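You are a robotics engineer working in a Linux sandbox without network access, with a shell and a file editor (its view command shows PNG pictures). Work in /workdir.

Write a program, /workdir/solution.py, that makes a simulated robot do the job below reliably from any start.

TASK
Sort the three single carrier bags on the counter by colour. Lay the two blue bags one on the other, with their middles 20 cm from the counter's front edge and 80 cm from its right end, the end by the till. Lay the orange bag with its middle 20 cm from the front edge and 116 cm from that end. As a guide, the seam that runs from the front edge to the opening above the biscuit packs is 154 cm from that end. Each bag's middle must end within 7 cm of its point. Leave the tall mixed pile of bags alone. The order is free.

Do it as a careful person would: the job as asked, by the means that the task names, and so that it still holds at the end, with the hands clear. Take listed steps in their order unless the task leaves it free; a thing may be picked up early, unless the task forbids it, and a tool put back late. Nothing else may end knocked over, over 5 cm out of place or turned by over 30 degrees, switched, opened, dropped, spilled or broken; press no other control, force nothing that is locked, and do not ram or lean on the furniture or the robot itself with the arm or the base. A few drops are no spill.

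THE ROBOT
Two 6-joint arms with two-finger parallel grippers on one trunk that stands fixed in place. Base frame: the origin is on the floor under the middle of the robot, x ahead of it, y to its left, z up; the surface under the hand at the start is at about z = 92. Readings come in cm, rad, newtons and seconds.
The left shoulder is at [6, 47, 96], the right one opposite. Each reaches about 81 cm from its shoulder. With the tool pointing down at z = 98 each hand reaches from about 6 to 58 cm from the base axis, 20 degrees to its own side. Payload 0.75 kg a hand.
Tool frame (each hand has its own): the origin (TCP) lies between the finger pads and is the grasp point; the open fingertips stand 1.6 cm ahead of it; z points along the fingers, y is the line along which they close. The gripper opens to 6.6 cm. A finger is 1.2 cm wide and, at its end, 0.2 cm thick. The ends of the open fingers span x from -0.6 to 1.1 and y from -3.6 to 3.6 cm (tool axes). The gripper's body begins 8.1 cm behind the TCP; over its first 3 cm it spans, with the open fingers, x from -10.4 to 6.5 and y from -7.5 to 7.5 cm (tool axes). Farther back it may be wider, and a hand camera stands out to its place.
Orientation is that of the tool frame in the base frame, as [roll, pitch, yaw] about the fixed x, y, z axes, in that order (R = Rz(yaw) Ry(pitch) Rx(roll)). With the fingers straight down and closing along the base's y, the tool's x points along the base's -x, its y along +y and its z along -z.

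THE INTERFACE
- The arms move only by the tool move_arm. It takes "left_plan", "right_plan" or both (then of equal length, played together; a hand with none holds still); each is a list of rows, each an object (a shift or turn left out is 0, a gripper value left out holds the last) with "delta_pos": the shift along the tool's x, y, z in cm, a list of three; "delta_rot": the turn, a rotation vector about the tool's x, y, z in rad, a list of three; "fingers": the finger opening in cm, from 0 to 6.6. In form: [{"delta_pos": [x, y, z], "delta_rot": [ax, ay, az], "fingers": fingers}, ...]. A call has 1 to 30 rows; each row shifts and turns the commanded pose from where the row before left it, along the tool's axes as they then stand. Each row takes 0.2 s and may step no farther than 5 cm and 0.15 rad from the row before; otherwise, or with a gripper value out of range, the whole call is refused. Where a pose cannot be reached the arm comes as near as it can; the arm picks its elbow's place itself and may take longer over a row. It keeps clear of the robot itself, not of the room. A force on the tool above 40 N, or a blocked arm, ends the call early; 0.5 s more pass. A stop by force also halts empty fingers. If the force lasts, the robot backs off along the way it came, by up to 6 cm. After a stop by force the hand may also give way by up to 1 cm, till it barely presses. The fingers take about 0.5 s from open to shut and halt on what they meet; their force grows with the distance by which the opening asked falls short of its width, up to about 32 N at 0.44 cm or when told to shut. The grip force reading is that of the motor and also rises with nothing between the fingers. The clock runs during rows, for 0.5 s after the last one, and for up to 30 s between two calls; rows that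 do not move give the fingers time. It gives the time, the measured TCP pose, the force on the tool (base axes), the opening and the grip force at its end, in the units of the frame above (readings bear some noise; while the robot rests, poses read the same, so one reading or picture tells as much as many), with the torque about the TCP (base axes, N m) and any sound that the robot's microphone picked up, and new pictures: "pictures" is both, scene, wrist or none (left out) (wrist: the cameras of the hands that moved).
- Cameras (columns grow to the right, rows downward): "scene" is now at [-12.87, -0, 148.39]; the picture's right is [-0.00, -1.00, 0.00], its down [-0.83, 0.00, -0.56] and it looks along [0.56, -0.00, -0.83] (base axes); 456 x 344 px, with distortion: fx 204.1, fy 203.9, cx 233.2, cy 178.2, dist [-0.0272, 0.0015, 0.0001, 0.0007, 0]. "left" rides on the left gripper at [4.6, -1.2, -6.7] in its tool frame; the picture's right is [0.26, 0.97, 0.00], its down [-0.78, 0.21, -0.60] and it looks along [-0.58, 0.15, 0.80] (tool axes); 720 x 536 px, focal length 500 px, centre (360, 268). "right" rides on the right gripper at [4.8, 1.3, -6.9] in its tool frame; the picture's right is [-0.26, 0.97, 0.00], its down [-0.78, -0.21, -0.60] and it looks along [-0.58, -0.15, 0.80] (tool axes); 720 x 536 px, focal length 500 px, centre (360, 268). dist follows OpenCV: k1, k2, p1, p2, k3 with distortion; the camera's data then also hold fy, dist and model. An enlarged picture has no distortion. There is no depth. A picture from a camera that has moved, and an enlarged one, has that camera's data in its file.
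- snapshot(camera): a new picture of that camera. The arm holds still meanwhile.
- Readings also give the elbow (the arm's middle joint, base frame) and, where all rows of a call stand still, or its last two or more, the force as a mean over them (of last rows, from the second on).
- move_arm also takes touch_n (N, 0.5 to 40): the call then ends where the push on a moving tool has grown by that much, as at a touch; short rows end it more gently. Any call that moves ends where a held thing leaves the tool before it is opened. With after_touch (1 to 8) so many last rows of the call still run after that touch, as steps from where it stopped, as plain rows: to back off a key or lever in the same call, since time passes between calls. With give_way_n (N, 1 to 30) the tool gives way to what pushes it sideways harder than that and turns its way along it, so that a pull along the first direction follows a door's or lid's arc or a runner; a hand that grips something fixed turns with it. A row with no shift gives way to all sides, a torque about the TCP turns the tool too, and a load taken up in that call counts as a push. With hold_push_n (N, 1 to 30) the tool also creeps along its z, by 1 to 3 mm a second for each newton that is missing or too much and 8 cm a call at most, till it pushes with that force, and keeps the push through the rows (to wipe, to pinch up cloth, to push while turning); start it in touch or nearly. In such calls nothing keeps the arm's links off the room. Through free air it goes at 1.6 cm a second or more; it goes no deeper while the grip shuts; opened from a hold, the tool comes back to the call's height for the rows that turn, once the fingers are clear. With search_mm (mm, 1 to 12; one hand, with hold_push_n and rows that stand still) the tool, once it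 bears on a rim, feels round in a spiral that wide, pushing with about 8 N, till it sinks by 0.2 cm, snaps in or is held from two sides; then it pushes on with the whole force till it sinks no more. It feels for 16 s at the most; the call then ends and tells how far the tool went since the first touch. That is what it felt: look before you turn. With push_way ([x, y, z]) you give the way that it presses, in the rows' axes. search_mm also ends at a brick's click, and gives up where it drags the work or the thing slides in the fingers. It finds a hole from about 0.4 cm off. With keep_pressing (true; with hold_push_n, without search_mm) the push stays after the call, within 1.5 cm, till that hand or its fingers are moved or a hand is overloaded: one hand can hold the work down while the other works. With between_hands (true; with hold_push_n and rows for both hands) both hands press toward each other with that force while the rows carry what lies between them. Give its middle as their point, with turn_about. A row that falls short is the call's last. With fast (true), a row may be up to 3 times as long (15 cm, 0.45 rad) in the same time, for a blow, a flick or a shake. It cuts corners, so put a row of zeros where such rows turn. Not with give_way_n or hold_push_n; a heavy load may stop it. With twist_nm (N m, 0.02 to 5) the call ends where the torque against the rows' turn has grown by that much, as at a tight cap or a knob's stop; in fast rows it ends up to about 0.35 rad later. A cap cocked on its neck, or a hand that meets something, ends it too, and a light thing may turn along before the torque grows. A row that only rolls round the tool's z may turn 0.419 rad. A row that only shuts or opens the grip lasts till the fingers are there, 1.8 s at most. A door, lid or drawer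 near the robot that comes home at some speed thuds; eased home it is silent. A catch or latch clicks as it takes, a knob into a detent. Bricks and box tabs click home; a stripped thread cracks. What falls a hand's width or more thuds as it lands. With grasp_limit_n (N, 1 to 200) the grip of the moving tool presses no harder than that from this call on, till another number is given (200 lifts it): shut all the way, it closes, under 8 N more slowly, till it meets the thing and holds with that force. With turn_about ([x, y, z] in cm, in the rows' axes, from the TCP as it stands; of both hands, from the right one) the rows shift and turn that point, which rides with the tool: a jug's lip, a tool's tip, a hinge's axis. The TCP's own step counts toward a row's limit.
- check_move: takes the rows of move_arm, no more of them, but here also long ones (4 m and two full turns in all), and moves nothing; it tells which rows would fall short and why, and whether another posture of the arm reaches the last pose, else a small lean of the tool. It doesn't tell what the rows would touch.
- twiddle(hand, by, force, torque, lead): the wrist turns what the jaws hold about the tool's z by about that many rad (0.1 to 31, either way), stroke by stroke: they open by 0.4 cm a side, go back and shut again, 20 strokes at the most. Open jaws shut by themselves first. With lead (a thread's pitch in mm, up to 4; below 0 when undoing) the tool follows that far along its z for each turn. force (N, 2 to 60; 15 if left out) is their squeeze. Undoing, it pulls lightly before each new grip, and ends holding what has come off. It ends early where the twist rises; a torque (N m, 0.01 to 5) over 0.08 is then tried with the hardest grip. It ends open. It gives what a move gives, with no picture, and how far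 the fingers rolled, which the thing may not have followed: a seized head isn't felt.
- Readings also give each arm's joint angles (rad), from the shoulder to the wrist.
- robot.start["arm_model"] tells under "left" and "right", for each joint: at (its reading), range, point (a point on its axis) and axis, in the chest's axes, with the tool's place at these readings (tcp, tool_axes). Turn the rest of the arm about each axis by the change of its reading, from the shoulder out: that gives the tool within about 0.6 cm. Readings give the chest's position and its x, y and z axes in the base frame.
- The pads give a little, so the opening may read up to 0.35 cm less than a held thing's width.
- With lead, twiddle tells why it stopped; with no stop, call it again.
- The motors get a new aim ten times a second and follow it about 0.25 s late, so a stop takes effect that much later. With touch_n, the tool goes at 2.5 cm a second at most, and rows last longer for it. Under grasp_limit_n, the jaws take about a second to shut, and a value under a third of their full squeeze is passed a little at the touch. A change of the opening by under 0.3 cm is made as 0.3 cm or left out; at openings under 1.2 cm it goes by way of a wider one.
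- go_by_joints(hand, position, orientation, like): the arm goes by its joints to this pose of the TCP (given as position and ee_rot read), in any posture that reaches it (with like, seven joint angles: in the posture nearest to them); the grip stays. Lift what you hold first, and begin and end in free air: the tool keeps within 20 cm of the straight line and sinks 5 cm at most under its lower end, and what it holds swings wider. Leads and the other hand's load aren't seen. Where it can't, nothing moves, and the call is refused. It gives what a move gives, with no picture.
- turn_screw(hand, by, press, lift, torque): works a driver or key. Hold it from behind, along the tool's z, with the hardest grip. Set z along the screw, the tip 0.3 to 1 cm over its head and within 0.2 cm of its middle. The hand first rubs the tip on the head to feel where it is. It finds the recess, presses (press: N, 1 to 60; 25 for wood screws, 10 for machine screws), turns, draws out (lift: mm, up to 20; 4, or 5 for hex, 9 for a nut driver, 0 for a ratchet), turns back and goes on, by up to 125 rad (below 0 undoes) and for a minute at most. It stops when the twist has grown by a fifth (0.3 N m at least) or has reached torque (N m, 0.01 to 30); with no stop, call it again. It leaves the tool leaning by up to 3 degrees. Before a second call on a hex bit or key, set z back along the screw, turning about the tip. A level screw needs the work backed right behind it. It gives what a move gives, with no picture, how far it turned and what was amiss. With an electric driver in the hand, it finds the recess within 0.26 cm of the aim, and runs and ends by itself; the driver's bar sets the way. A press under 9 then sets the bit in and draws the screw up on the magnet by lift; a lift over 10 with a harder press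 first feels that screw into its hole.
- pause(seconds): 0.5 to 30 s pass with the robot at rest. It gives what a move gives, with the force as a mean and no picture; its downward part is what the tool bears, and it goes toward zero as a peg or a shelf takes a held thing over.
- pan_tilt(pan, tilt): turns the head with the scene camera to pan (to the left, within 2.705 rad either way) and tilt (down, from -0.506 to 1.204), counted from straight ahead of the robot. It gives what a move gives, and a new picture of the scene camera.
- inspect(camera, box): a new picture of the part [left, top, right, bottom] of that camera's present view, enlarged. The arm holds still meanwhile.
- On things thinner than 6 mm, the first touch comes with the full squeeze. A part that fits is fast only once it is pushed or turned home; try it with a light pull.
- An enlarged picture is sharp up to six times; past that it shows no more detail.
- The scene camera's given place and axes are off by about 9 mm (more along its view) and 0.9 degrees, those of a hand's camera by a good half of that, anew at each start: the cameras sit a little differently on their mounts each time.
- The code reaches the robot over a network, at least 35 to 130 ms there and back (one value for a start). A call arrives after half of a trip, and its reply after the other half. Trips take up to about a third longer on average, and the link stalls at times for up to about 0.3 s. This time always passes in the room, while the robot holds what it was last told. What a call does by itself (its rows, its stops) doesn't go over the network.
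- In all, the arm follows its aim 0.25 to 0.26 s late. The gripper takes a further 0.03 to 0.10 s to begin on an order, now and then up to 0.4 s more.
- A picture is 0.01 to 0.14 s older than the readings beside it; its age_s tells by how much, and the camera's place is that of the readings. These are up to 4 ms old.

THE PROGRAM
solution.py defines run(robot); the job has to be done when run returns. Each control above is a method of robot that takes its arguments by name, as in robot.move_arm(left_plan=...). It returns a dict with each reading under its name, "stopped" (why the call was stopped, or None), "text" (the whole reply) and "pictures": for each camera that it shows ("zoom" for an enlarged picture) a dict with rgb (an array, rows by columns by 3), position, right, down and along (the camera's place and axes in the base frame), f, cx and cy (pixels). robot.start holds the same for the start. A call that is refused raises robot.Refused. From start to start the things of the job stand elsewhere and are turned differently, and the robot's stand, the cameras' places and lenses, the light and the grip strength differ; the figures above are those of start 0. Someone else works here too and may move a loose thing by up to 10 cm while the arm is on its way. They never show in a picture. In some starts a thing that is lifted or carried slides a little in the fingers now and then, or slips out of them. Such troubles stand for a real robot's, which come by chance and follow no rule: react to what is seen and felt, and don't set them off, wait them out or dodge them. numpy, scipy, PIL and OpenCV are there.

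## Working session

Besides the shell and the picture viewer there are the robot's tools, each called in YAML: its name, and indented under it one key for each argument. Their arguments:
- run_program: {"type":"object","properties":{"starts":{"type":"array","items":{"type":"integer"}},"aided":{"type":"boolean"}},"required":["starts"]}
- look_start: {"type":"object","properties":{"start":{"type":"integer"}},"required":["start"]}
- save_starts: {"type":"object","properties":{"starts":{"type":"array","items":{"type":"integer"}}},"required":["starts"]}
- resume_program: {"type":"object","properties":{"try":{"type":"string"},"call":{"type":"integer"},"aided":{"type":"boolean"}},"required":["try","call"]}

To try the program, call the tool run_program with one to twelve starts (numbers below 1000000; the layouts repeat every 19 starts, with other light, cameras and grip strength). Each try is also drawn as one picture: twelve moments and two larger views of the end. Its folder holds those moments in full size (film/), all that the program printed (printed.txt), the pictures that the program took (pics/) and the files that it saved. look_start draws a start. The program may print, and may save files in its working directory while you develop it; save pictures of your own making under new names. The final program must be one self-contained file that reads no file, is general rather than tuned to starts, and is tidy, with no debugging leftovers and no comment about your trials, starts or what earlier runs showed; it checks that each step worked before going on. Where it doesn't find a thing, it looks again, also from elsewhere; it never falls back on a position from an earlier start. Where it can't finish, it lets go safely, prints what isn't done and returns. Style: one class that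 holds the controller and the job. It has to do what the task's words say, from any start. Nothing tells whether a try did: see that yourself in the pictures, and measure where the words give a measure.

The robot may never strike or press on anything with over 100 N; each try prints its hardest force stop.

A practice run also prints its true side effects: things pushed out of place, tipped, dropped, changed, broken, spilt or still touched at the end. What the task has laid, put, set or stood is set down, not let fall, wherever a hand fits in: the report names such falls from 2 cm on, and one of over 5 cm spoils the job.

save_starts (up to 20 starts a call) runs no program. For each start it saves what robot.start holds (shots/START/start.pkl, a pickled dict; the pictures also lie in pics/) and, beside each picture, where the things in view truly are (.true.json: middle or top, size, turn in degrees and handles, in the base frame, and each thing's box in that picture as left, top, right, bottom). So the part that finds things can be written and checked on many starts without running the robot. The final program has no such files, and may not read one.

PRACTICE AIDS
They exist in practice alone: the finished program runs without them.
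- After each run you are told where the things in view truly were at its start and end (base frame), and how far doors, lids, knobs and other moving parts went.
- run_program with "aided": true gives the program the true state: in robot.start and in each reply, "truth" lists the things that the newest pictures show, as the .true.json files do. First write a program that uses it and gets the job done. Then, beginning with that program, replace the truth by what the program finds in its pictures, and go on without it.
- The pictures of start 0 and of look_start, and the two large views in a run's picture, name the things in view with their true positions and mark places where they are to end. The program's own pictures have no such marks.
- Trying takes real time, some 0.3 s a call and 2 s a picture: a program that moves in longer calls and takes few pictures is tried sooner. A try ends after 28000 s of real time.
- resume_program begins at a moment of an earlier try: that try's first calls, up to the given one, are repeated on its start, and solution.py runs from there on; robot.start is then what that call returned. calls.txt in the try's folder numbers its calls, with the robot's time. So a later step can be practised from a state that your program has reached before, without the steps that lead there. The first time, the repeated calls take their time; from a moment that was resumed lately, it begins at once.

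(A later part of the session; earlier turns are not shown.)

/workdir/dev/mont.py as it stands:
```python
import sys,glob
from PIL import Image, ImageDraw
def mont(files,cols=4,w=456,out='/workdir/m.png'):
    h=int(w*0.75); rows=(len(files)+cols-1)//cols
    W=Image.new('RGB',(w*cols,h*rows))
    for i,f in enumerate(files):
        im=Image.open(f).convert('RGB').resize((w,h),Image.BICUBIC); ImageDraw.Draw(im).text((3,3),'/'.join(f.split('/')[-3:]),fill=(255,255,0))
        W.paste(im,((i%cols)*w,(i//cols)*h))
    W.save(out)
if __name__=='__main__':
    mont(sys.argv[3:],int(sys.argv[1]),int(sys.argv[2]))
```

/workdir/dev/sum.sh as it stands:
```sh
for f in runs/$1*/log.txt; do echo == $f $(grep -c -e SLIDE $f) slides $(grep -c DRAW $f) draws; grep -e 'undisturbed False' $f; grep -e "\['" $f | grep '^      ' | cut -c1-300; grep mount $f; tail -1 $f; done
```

run_program:
  starts: [100,101,102,103,104,105,106,107]

```text
start 100: the program ran to its end; ended at 17 s after 12 calls; force stops 0; side effects: none; picture: runs/022_start100/film.png
truly, at the start (base frame, cm): carrier bag middle [58.0, -4.0, 92.1], its own corners [[39.4, 10.7, 92.1], [39.4, -18.7, 92.1], [73.4, -18.8, 92.1], [73.4, 10.7, 92.1]], 100% lying open; packing counter top [64.0, -42.5, 92.0], turned -90.0 degrees; carrier bag middle [60.0, -39.0, 92.1], its own corners [[41.1, -24.6, 92.1], [41.7, -54.1, 92.1], [75.6, -53.5, 92.1], [75.1, -24.0, 92.1]], 100% lying open; carrier bag middle [43.0, -74.0, 92.1], its own corners [[24.0, -59.8, 92.1], [24.8, -89.3, 92.1], [58.8, -88.3, 92.1], [58.0, -58.8, 92.1]], 100% lying open; stationery drawer middle [34.2, -41.5, 82.8], slid to 0.0 (shut 0.0, open 25.0)
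truly, at the end (base frame, cm): carrier bag middle [58.0, -4.0, 92.1], its own corners [[39.4, 10.7, 92.1], [39.4, -18.7, 92.1], [73.4, -18.8, 92.1], [73.4, 10.7, 92.1]], 100% lying open; packing counter top [64.0, -42.5, 92.0], turned -90.0 degrees; carrier bag middle [60.0, -39.0, 92.1], its own corners [[41.1, -24.6, 92.1], [41.7, -54.1, 92.1], [75.6, -53.5, 92.1], [75.1, -24.0, 92.1]], 100% lying open; carrier bag middle [43.0, -74.0, 92.1], its own corners [[24.0, -59.8, 92.1], [24.8, -89.3, 92.1], [58.8, -88.3, 92.1], [58.0, -58.8, 92.1]], 100% lying open; stationery drawer middle [34.2, -41.5, 82.8], slid to 0.0 (shut 0.0, open 25.0)
truly, parts that move: stationery drawer slides from 0 (shut) to 250 (open) mm: 0 at the start, 0 to 0 on the way, 0 at the end
The bags are not sorted: the three bags can't be seen lying flat on the counter.

start 101: the program ran to its end; ended at 186 s after 98 calls; force stops 0; side effects: none; picture: runs/022_start101/film.png
truly, at the start (base frame, cm): carrier bag middle [58.0, 1.0, 92.1], its own corners [[39.4, 15.7, 92.1], [39.4, -13.7, 92.1], [73.4, -13.8, 92.1], [73.4, 15.7, 92.1]], 100% lying open; packing counter top [64.0, -37.5, 92.0], turned -90.0 degrees; carrier bag middle [60.0, -34.0, 92.1], its own corners [[41.1, -19.6, 92.1], [41.7, -49.1, 92.1], [75.6, -48.5, 92.1], [75.1, -19.0, 92.1]], 100% lying open; carrier bag middle [43.0, -69.0, 92.1], its own corners [[24.0, -54.8, 92.1], [24.8, -84.3, 92.1], [58.8, -83.3, 92.1], [58.0, -53.8, 92.1]], 100% lying open; stationery drawer middle [34.2, -36.5, 82.8], slid to 0.0 (shut 0.0, open 25.0); spares drawer middle [34.2, 9.0, 82.8], slid to 0.0 (shut 0.0, open 25.0)
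truly, at the end (base frame, cm): carrier bag middle [44.8, 0.9, 92.1], its own corners [[26.3, 15.8, 92.1], [26.1, -13.7, 92.1], [60.1, -13.9, 92.1], [60.3, 15.6, 92.1]], 100% lying open; packing counter top [64.0, -37.5, 92.0], turned -90.0 degrees; carrier bag middle [43.8, -32.6, 92.1], its own corners [[24.1, -19.3, 92.1], [26.4, -48.7, 92.1], [60.3, -46.0, 92.1], [58.0, -16.6, 92.1]], 100% lying open; carrier bag middle [44.7, -37.2, 92.3], its own corners [[25.0, -24.1, 92.3], [27.3, -53.0, 92.1], [61.1, -50.6, 92.2], [58.8, -21.3, 92.3]], 100% lying open
truly, parts that move: stationery drawer slides from 0 (shut) to 250 (open) mm: 0 at the start, 0 to 0 on the way, 0 at the end; spares drawer slides from 0 (shut) to 250 (open) mm: 0 at the start, 0 to 0 on the way, 0 at the end; cleaning drawer slides from 0 (shut) to 250 (open) mm: 0 at the start, 0 to 0 on the way, 0 at the end
Done: the blue bags lie stacked in their place and the orange bag in its own.

start 102: the program ran to its end; ended at 184 s after 97 calls; force stops 0; side effects: none; picture: runs/022_start102/film.png
truly, at the start (base frame, cm): carrier bag middle [58.0, 6.0, 92.1], its own corners [[39.4, 20.7, 92.1], [39.4, -8.7, 92.1], [73.4, -8.8, 92.1], [73.4, 20.7, 92.1]], 100% lying open; packing counter top [64.0, -32.5, 92.0], turned -90.0 degrees; carrier bag middle [60.0, -29.0, 92.1], its own corners [[41.1, -14.6, 92.1], [41.7, -44.1, 92.1], [75.6, -43.5, 92.1], [75.1, -14.0, 92.1]], 100% lying open; carrier bag middle [43.0, -64.0, 92.1], its own corners [[24.0, -49.8, 92.1], [24.8, -79.3, 92.1], [58.8, -78.3, 92.1], [58.0, -48.8, 92.1]], 100% lying open; stationery drawer middle [34.2, -31.5, 82.8], slid to 0.0 (shut 0.0, open 25.0); spares drawer middle [34.2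, 14.0, 82.8], slid to 0.0 (shut 0.0, open 25.0)
truly, at the end (base frame, cm): carrier bag middle [44.5, 5.9, 92.1], its own corners [[25.9, 20.6, 92.1], [25.9, -8.9, 92.1], [59.9, -8.8, 92.1], [59.9, 20.7, 92.1]], 100% lying open; packing counter top [64.0, -32.5, 92.0], turned -90.0 degrees; carrier bag middle [44.4, -27.7, 92.1], its own corners [[26.1, -12.5, 92.1], [25.5, -42.0, 92.1], [59.5, -42.8, 92.1], [60.1, -13.3, 92.1]], 100% lying open; carrier bag middle [44.3, -32.4, 92.3], its own corners [[26.1, -17.1, 92.3], [25.2, -46.5, 92.1], [59.2, -47.6, 92.1], [60.1, -18.1, 92.3]], 100% lying open
truly, parts that move: stationery drawer slides from 0 (shut) to 250 (open) mm: 0 at the start, 0 to 0 on the way, 0 at the end; spares drawer slides from 0 (shut) to 250 (open) mm: 0 at the start, 0 to 0 on the way, 0 at the end; cleaning drawer slides from 0 (shut) to 250 (open) mm: 0 at the start, 0 to 0 on the way, 0 at the end
Done: the blue bags lie stacked in their place and the orange bag in its own.

start 103: the program ran to its end; ended at 183 s after 97 calls; force stops 0; side effects: none; picture: runs/022_start103/film.png
truly, at the start (base frame, cm): carrier bag middle [58.0, -4.0, 92.1], its own corners [[39.4, 10.7, 92.1], [39.4, -18.7, 92.1], [73.4, -18.8, 92.1], [73.4, 10.7, 92.1]], 100% lying open; packing counter top [64.0, -42.5, 92.0], turned -90.0 degrees; carrier bag middle [60.0, -39.0, 92.1], its own corners [[41.1, -24.6, 92.1], [41.7, -54.1, 92.1], [75.6, -53.5, 92.1], [75.1, -24.0, 92.1]], 100% lying open; carrier bag middle [43.0, -74.0, 92.1], its own corners [[24.0, -59.8, 92.1], [24.8, -89.3, 92.1], [58.8, -88.3, 92.1], [58.0, -58.8, 92.1]], 100% lying open; stationery drawer middle [34.2, -41.5, 82.8], slid to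 0.0 (shut 0.0, open 25.0)
truly, at the end (base frame, cm): carrier bag middle [45.0, -3.9, 92.1], its own corners [[25.7, 9.8, 92.1], [27.2, -19.6, 92.1], [61.1, -17.9, 92.1], [59.6, 11.6, 92.1]], 100% lying open; packing counter top [64.0, -42.5, 92.0], turned -90.0 degrees; carrier bag middle [44.2, -37.2, 92.1], its own corners [[25.6, -22.5, 92.1], [25.7, -52.0, 92.1], [59.7, -51.8, 92.1], [59.5, -22.4, 92.1]], 100% lying open; carrier bag middle [44.9, -42.1, 92.3], its own corners [[27.0, -26.5, 92.3], [25.5, -55.8, 92.2], [59.5, -57.6, 92.1], [60.9, -28.2, 92.3]], 100% lying open
truly, parts that move: stationery drawer slides from 0 (shut) to 250 (open) mm: 0 at the start, 0 to 0 on the way, 0 at the end; spares drawer slides from 0 (shut) to 250 (open) mm: 0 at the start, 0 to 0 on the way, 0 at the end; cleaning drawer slides from 0 (shut) to 250 (open) mm: 0 at the start, 0 to 0 on the way, 0 at the end
Done: the blue bags lie stacked in their place and the orange bag in its own.

start 104: the program ran to its end; ended at 191 s after 97 calls; force stops 0; side effects: none; picture: runs/022_start104/film.png
truly, at the start (base frame, cm): carrier bag middle [58.0, 1.0, 92.1], its own corners [[39.4, 15.7, 92.1], [39.4, -13.8, 92.1], [73.4, -13.8, 92.1], [73.4, 15.7, 92.1]], 100% lying open; packing counter top [64.0, -37.5, 92.0], turned -90.0 degrees; carrier bag middle [60.0, -34.0, 92.1], its own corners [[41.1, -19.6, 92.1], [41.6, -49.1, 92.1], [75.6, -48.5, 92.1], [75.1, -19.0, 92.1]], 100% lying open; carrier bag middle [43.0, -69.0, 92.1], its own corners [[24.0, -54.8, 92.1], [24.8, -84.3, 92.1], [58.8, -83.3, 92.1], [58.0, -53.8, 92.1]], 100% lying open; spares drawer middle [34.2, 9.0, 82.8], slid to 0.0 (shut 0.0, open 25.0);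 stationery drawer middle [34.2, -36.5, 82.8], slid to 0.0 (shut 0.0, open 25.0)
truly, at the end (base frame, cm): carrier bag middle [45.0, 0.9, 92.1], its own corners [[26.3, 15.5, 92.1], [26.5, -14.0, 92.1], [60.5, -13.7, 92.1], [60.3, 15.8, 92.1]], 100% lying open; packing counter top [64.0, -37.5, 92.0], turned -90.0 degrees; carrier bag middle [44.1, -32.8, 92.1], its own corners [[25.3, -18.3, 92.1], [25.7, -47.8, 92.1], [59.7, -47.3, 92.1], [59.2, -17.8, 92.1]], 100% lying open; carrier bag middle [44.6, -37.7, 92.3], its own corners [[25.9, -23.1, 92.3], [25.9, -52.2, 92.1], [59.9, -52.4, 92.1], [59.9, -22.9, 92.3]], 100% lying open
truly, parts that move: spares drawer slides from 0 (shut) to 250 (open) mm: 0 at the start, 0 to 0 on the way, 0 at the end; stationery drawer slides from 0 (shut) to 250 (open) mm: 0 at the start, 0 to 0 on the way, 0 at the end; cleaning drawer slides from 0 (shut) to 250 (open) mm: 0 at the start, 0 to 0 on the way, 0 at the end
Done: the blue bags lie stacked in their place and the orange bag in its own.

start 105: the program ran to its end; ended at 212 s after 111 calls; force stops 0; side effects: none; picture: runs/022_start105/film.png
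truly, at the start (base frame, cm): carrier bag middle [58.0, 1.0, 92.1], its own corners [[39.4, 15.7, 92.1], [39.4, -13.8, 92.1], [73.4, -13.8, 92.1], [73.4, 15.7, 92.1]], 100% lying open; packing counter top [64.0, -37.5, 92.0], turned -90.0 degrees; carrier bag middle [60.0, -34.0, 92.1], its own corners [[41.1, -19.6, 92.1], [41.6, -49.1, 92.1], [75.6, -48.5, 92.1], [75.1, -19.0, 92.1]], 100% lying open; carrier bag middle [43.0, -69.0, 92.1], its own corners [[24.0, -54.8, 92.1], [24.8, -84.3, 92.1], [58.8, -83.3, 92.1], [58.0, -53.8, 92.1]], 100% lying open; spares drawer middle [34.2, 9.0, 82.8], slid to 0.0 (shut 0.0, open 25.0); stationery drawer middle [34.2, -36.5, 82.8], slid to 0.0 (shut 0.0, open 25.0)
truly, at the end (base frame, cm): carrier bag middle [45.2, 0.3, 92.1], its own corners [[26.2, 14.5, 92.1], [27.1, -15.0, 92.1], [61.0, -14.1, 92.1], [60.2, 15.4, 92.1]], 100% lying open; packing counter top [64.0, -37.5, 92.0], turned -90.0 degrees; carrier bag middle [44.5, -32.4, 92.1], its own corners [[24.5, -19.6, 92.1], [27.5, -49.0, 92.1], [61.3, -45.5, 92.1], [58.3, -16.2, 92.1]], 100% lying open; carrier bag middle [45.6, -37.5, 92.3], its own corners [[26.1, -24.0, 92.3], [28.0, -53.2, 92.1], [61.7, -51.2, 92.1], [60.0, -21.8, 92.3]], 100% lying open
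truly, parts that move: spares drawer slides from 0 (shut) to 250 (open) mm: 0 at the start, 0 to 0 on the way, 0 at the end; stationery drawer slides from 0 (shut) to 250 (open) mm: 0 at the start, 0 to 0 on the way, 0 at the end; cleaning drawer slides from 0 (shut) to 250 (open) mm: 0 at the start, 0 to 0 on the way, 0 at the end
Done: the blue bags lie stacked in their place and the orange bag in its own.

start 106: the program ran to its end; ended at 203 s after 104 calls; force stops 0; side effects: none; picture: runs/022_start106/film.png
truly, at the start (base frame, cm): carrier bag middle [63.0, 1.0, 92.1], its own corners [[44.4, 15.7, 92.1], [44.4, -13.7, 92.1], [78.4, -13.8, 92.1], [78.4, 15.7, 92.1]], 100% lying open; packing counter top [69.0, -37.5, 92.0], turned -90.0 degrees; carrier bag middle [65.0, -34.0, 92.1], its own corners [[46.1, -19.6, 92.1], [46.7, -49.1, 92.1], [80.6, -48.5, 92.1], [80.1, -19.0, 92.1]], 100% lying open; carrier bag middle [48.0, -69.0, 92.1], its own corners [[29.0, -54.8, 92.1], [29.8, -84.3, 92.1], [63.8, -83.3, 92.1], [63.0, -53.8, 92.1]], 100% lying open; stationery drawer middle [39.2, -36.5, 82.8], slid to 0.0 (shut 0.0, open 25.0); spares drawer middle [39.2, 9.0, 82.8], slid to 0.0 (shut 0.0, open 25.0)
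truly, at the end (base frame, cm): carrier bag middle [50.6, 0.7, 92.1], its own corners [[31.1, 14.3, 92.1], [33.0, -15.2, 92.1], [66.9, -13.0, 92.1], [65.0, 16.5, 92.1]], 100% lying open; packing counter top [69.0, -37.5, 92.0], turned -90.0 degrees; carrier bag middle [49.6, -33.2, 92.1], its own corners [[29.2, -21.1, 92.1], [33.2, -50.3, 92.1], [66.9, -45.7, 92.1], [62.8, -16.5, 92.1]], 100% lying open; carrier bag middle [50.6, -37.9, 92.3], its own corners [[30.6, -25.2, 92.3], [33.6, -54.4, 92.2], [67.4, -51.0, 92.1], [64.4, -21.7, 92.3]], 100% lying open
truly, parts that move: stationery drawer slides from 0 (shut) to 250 (open) mm: 0 at the start, 0 to 0 on the way, 0 at the end; spares drawer slides from 0 (shut) to 250 (open) mm: 0 at the start, 0 to 0 on the way, 0 at the end; cleaning drawer slides from 0 (shut) to 250 (open) mm: 0 at the start, 0 to 0 on the way, 0 at the end
Done: the blue bags lie stacked in their place and the orange bag in its own.

start 107: the program ran to its end; ended at 183 s after 97 calls; force stops 0; side effects: none; picture: runs/022_start107/film.png
truly, at the start (base frame, cm): carrier bag middle [63.0, 1.0, 92.1], its own corners [[44.4, 15.7, 92.1], [44.4, -13.7, 92.1], [78.4, -13.8, 92.1], [78.4, 15.7, 92.1]], 100% lying open; packing counter top [69.0, -37.5, 92.0], turned -90.0 degrees; carrier bag middle [65.0, -34.0, 92.1], its own corners [[46.1, -19.6, 92.1], [46.7, -49.1, 92.1], [80.6, -48.5, 92.1], [80.1, -19.0, 92.1]], 100% lying open; carrier bag middle [48.0, -69.0, 92.1], its own corners [[29.0, -54.8, 92.1], [29.8, -84.3, 92.1], [63.8, -83.3, 92.1], [63.0, -53.8, 92.1]], 100% lying open; spares drawer middle [39.2, 9.0, 82.8], slid to 0.0 (shut 0.0, open 25.0); stationery drawer middle [39.2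, -36.5, 82.8], slid to 0.0 (shut 0.0, open 25.0)
truly, at the end (base frame, cm): carrier bag middle [50.1, 0.8, 92.1], its own corners [[31.3, 15.3, 92.1], [31.7, -14.2, 92.1], [65.7, -13.8, 92.1], [65.3, 15.7, 92.1]], 100% lying open; packing counter top [69.0, -37.5, 92.0], turned -90.0 degrees; carrier bag middle [49.6, -33.2, 92.1], its own corners [[31.0, -18.4, 92.1], [30.9, -47.9, 92.1], [64.9, -48.0, 92.1], [65.0, -18.5, 92.1]], 100% lying open; carrier bag middle [49.1, -36.7, 92.3], its own corners [[29.6, -23.2, 92.3], [31.4, -52.4, 92.1], [65.3, -50.5, 92.3], [63.5, -21.1, 92.3]], 100% lying open
truly, parts that move: spares drawer slides from 0 (shut) to 250 (open) mm: 0 at the start, 0 to 0 on the way, 0 at the end; stationery drawer slides from 0 (shut) to 250 (open) mm: 0 at the start, 0 to 0 on the way, 0 at the end; cleaning drawer slides from 0 (shut) to 250 (open) mm: 0 at the start, 0 to 0 on the way, 0 at the end
Done: the blue bags lie stacked in their place and the orange bag in its own.
```

```bash
cd /workdir; bash dev/sum.sh 022
```

```text
== runs/022_start100/log.txt 0 slides 0 draws
== runs/022_start101/log.txt 10 slides 1 draws
mount [0.6 0.4 0.5] [0.6 0.5 0. ] edge 23.125 -0.1 {'blue': '(43.1 -35.0 -0)', 'orange': '(43.1 1.0 -0)'}
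LOOK t=186 orange(43.3 1.1 -0) lower(42.2 -32.5 5) upper(43.3 -37.0 4)  
== runs/022_start102/log.txt 10 slides 1 draws
mount [ 1.2 -0.1  0.1] [0.1 1.4 2.8] edge 23.0 0.1 {'blue': '(43.1 -30.2 0)', 'orange': '(43.0 5.8 0)'}
LOOK t=184 orange(42.8 5.8 0) lower(42.8 -27.7 -1) upper(42.9 -32.4 -2)  
== runs/022_start103/log.txt 10 slides 1 draws
mount [ 0.  -0.   0.6] [-0.8  0.  -0.4] edge 22.75 0.0 {'blue': '(42.8 -40.2 0)', 'orange': '(42.8 -4.2 0)'}
LOOK t=183 orange(43.1 -4.1 3) lower(42.4 -37.2 0) upper(43.1 -42.1 -3)  
== runs/022_start104/log.txt 10 slides 1 draws
mount [-0.4  0.4  0.7] [-0.   0.4  1. ] edge 22.875 -0.1 {'blue': '(42.8 -35.4 -0)', 'orange': '(42.9 0.6 -0)'}
LOOK t=191 orange(43.3 0.9 0) lower(42.5 -32.8 1) upper(43.1 -37.5 -0)  
== runs/022_start105/log.txt 12 slides 1 draws
mount [-0.1 -0.   0.9] [0.2 0.3 2.1] edge 22.875 -0.3 {'blue': '(42.7 -35.6 -0)', 'orange': '(42.9 0.4 -0)'}
LOOK t=212 orange(43.3 0.3 2) lower(42.4 -32.2 6) upper(43.9 -37.4 3)  
== runs/022_start106/log.txt 11 slides 1 draws
mount [0.4 0.3 0.3] [0.6 0.6 0.4] edge 27.875 -0.1 {'blue': '(47.8 -35.5 -0)', 'orange': '(47.9 0.5 -0)'}
LOOK t=203 orange(48.9 0.6 4) lower(47.8 -33.3 8) upper(49.0 -38.0 6)  
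== runs/022_start107/log.txt 10 slides 1 draws
mount [0.  0.4 1. ] [-0.4 -0.  -0.1] edge 28.0 -0.1 {'blue': '(47.9 -35.4 -0)', 'orange': '(48.0 0.6 -0)'}
LOOK t=183 orange(48.4 0.7 0) lower(47.7 -33.0 -0) upper(47.6 -36.8 3)  
```

```bash
cd /workdir; ls runs/022_start100/pics; cat runs/022_start100/calls.txt; python3 dev/mont.py 3 560 runs/022_start100/pics/*scene.png
```

```text
000_left.json
000_left.png
000_right.json
000_right.png
000_scene.json
000_scene.png
005_scene.json
005_scene.png
006_scene.json
006_scene.png
007_scene.json
007_scene.png
008_scene.json
008_scene.png
009_scene.json
009_scene.png
1 1.2 s move_arm
2 3.2 s move_arm
3 5.5 s move_arm
4 6.8 s pan_tilt
5 8.4 s pan_tilt
6 10.2 s pan_tilt
7 12.1 s pan_tilt
8 13.8 s pan_tilt
9 14.9 s move_arm
10 15.7 s move_arm
11 16.5 s move_arm
12 17.4 s move_arm
```

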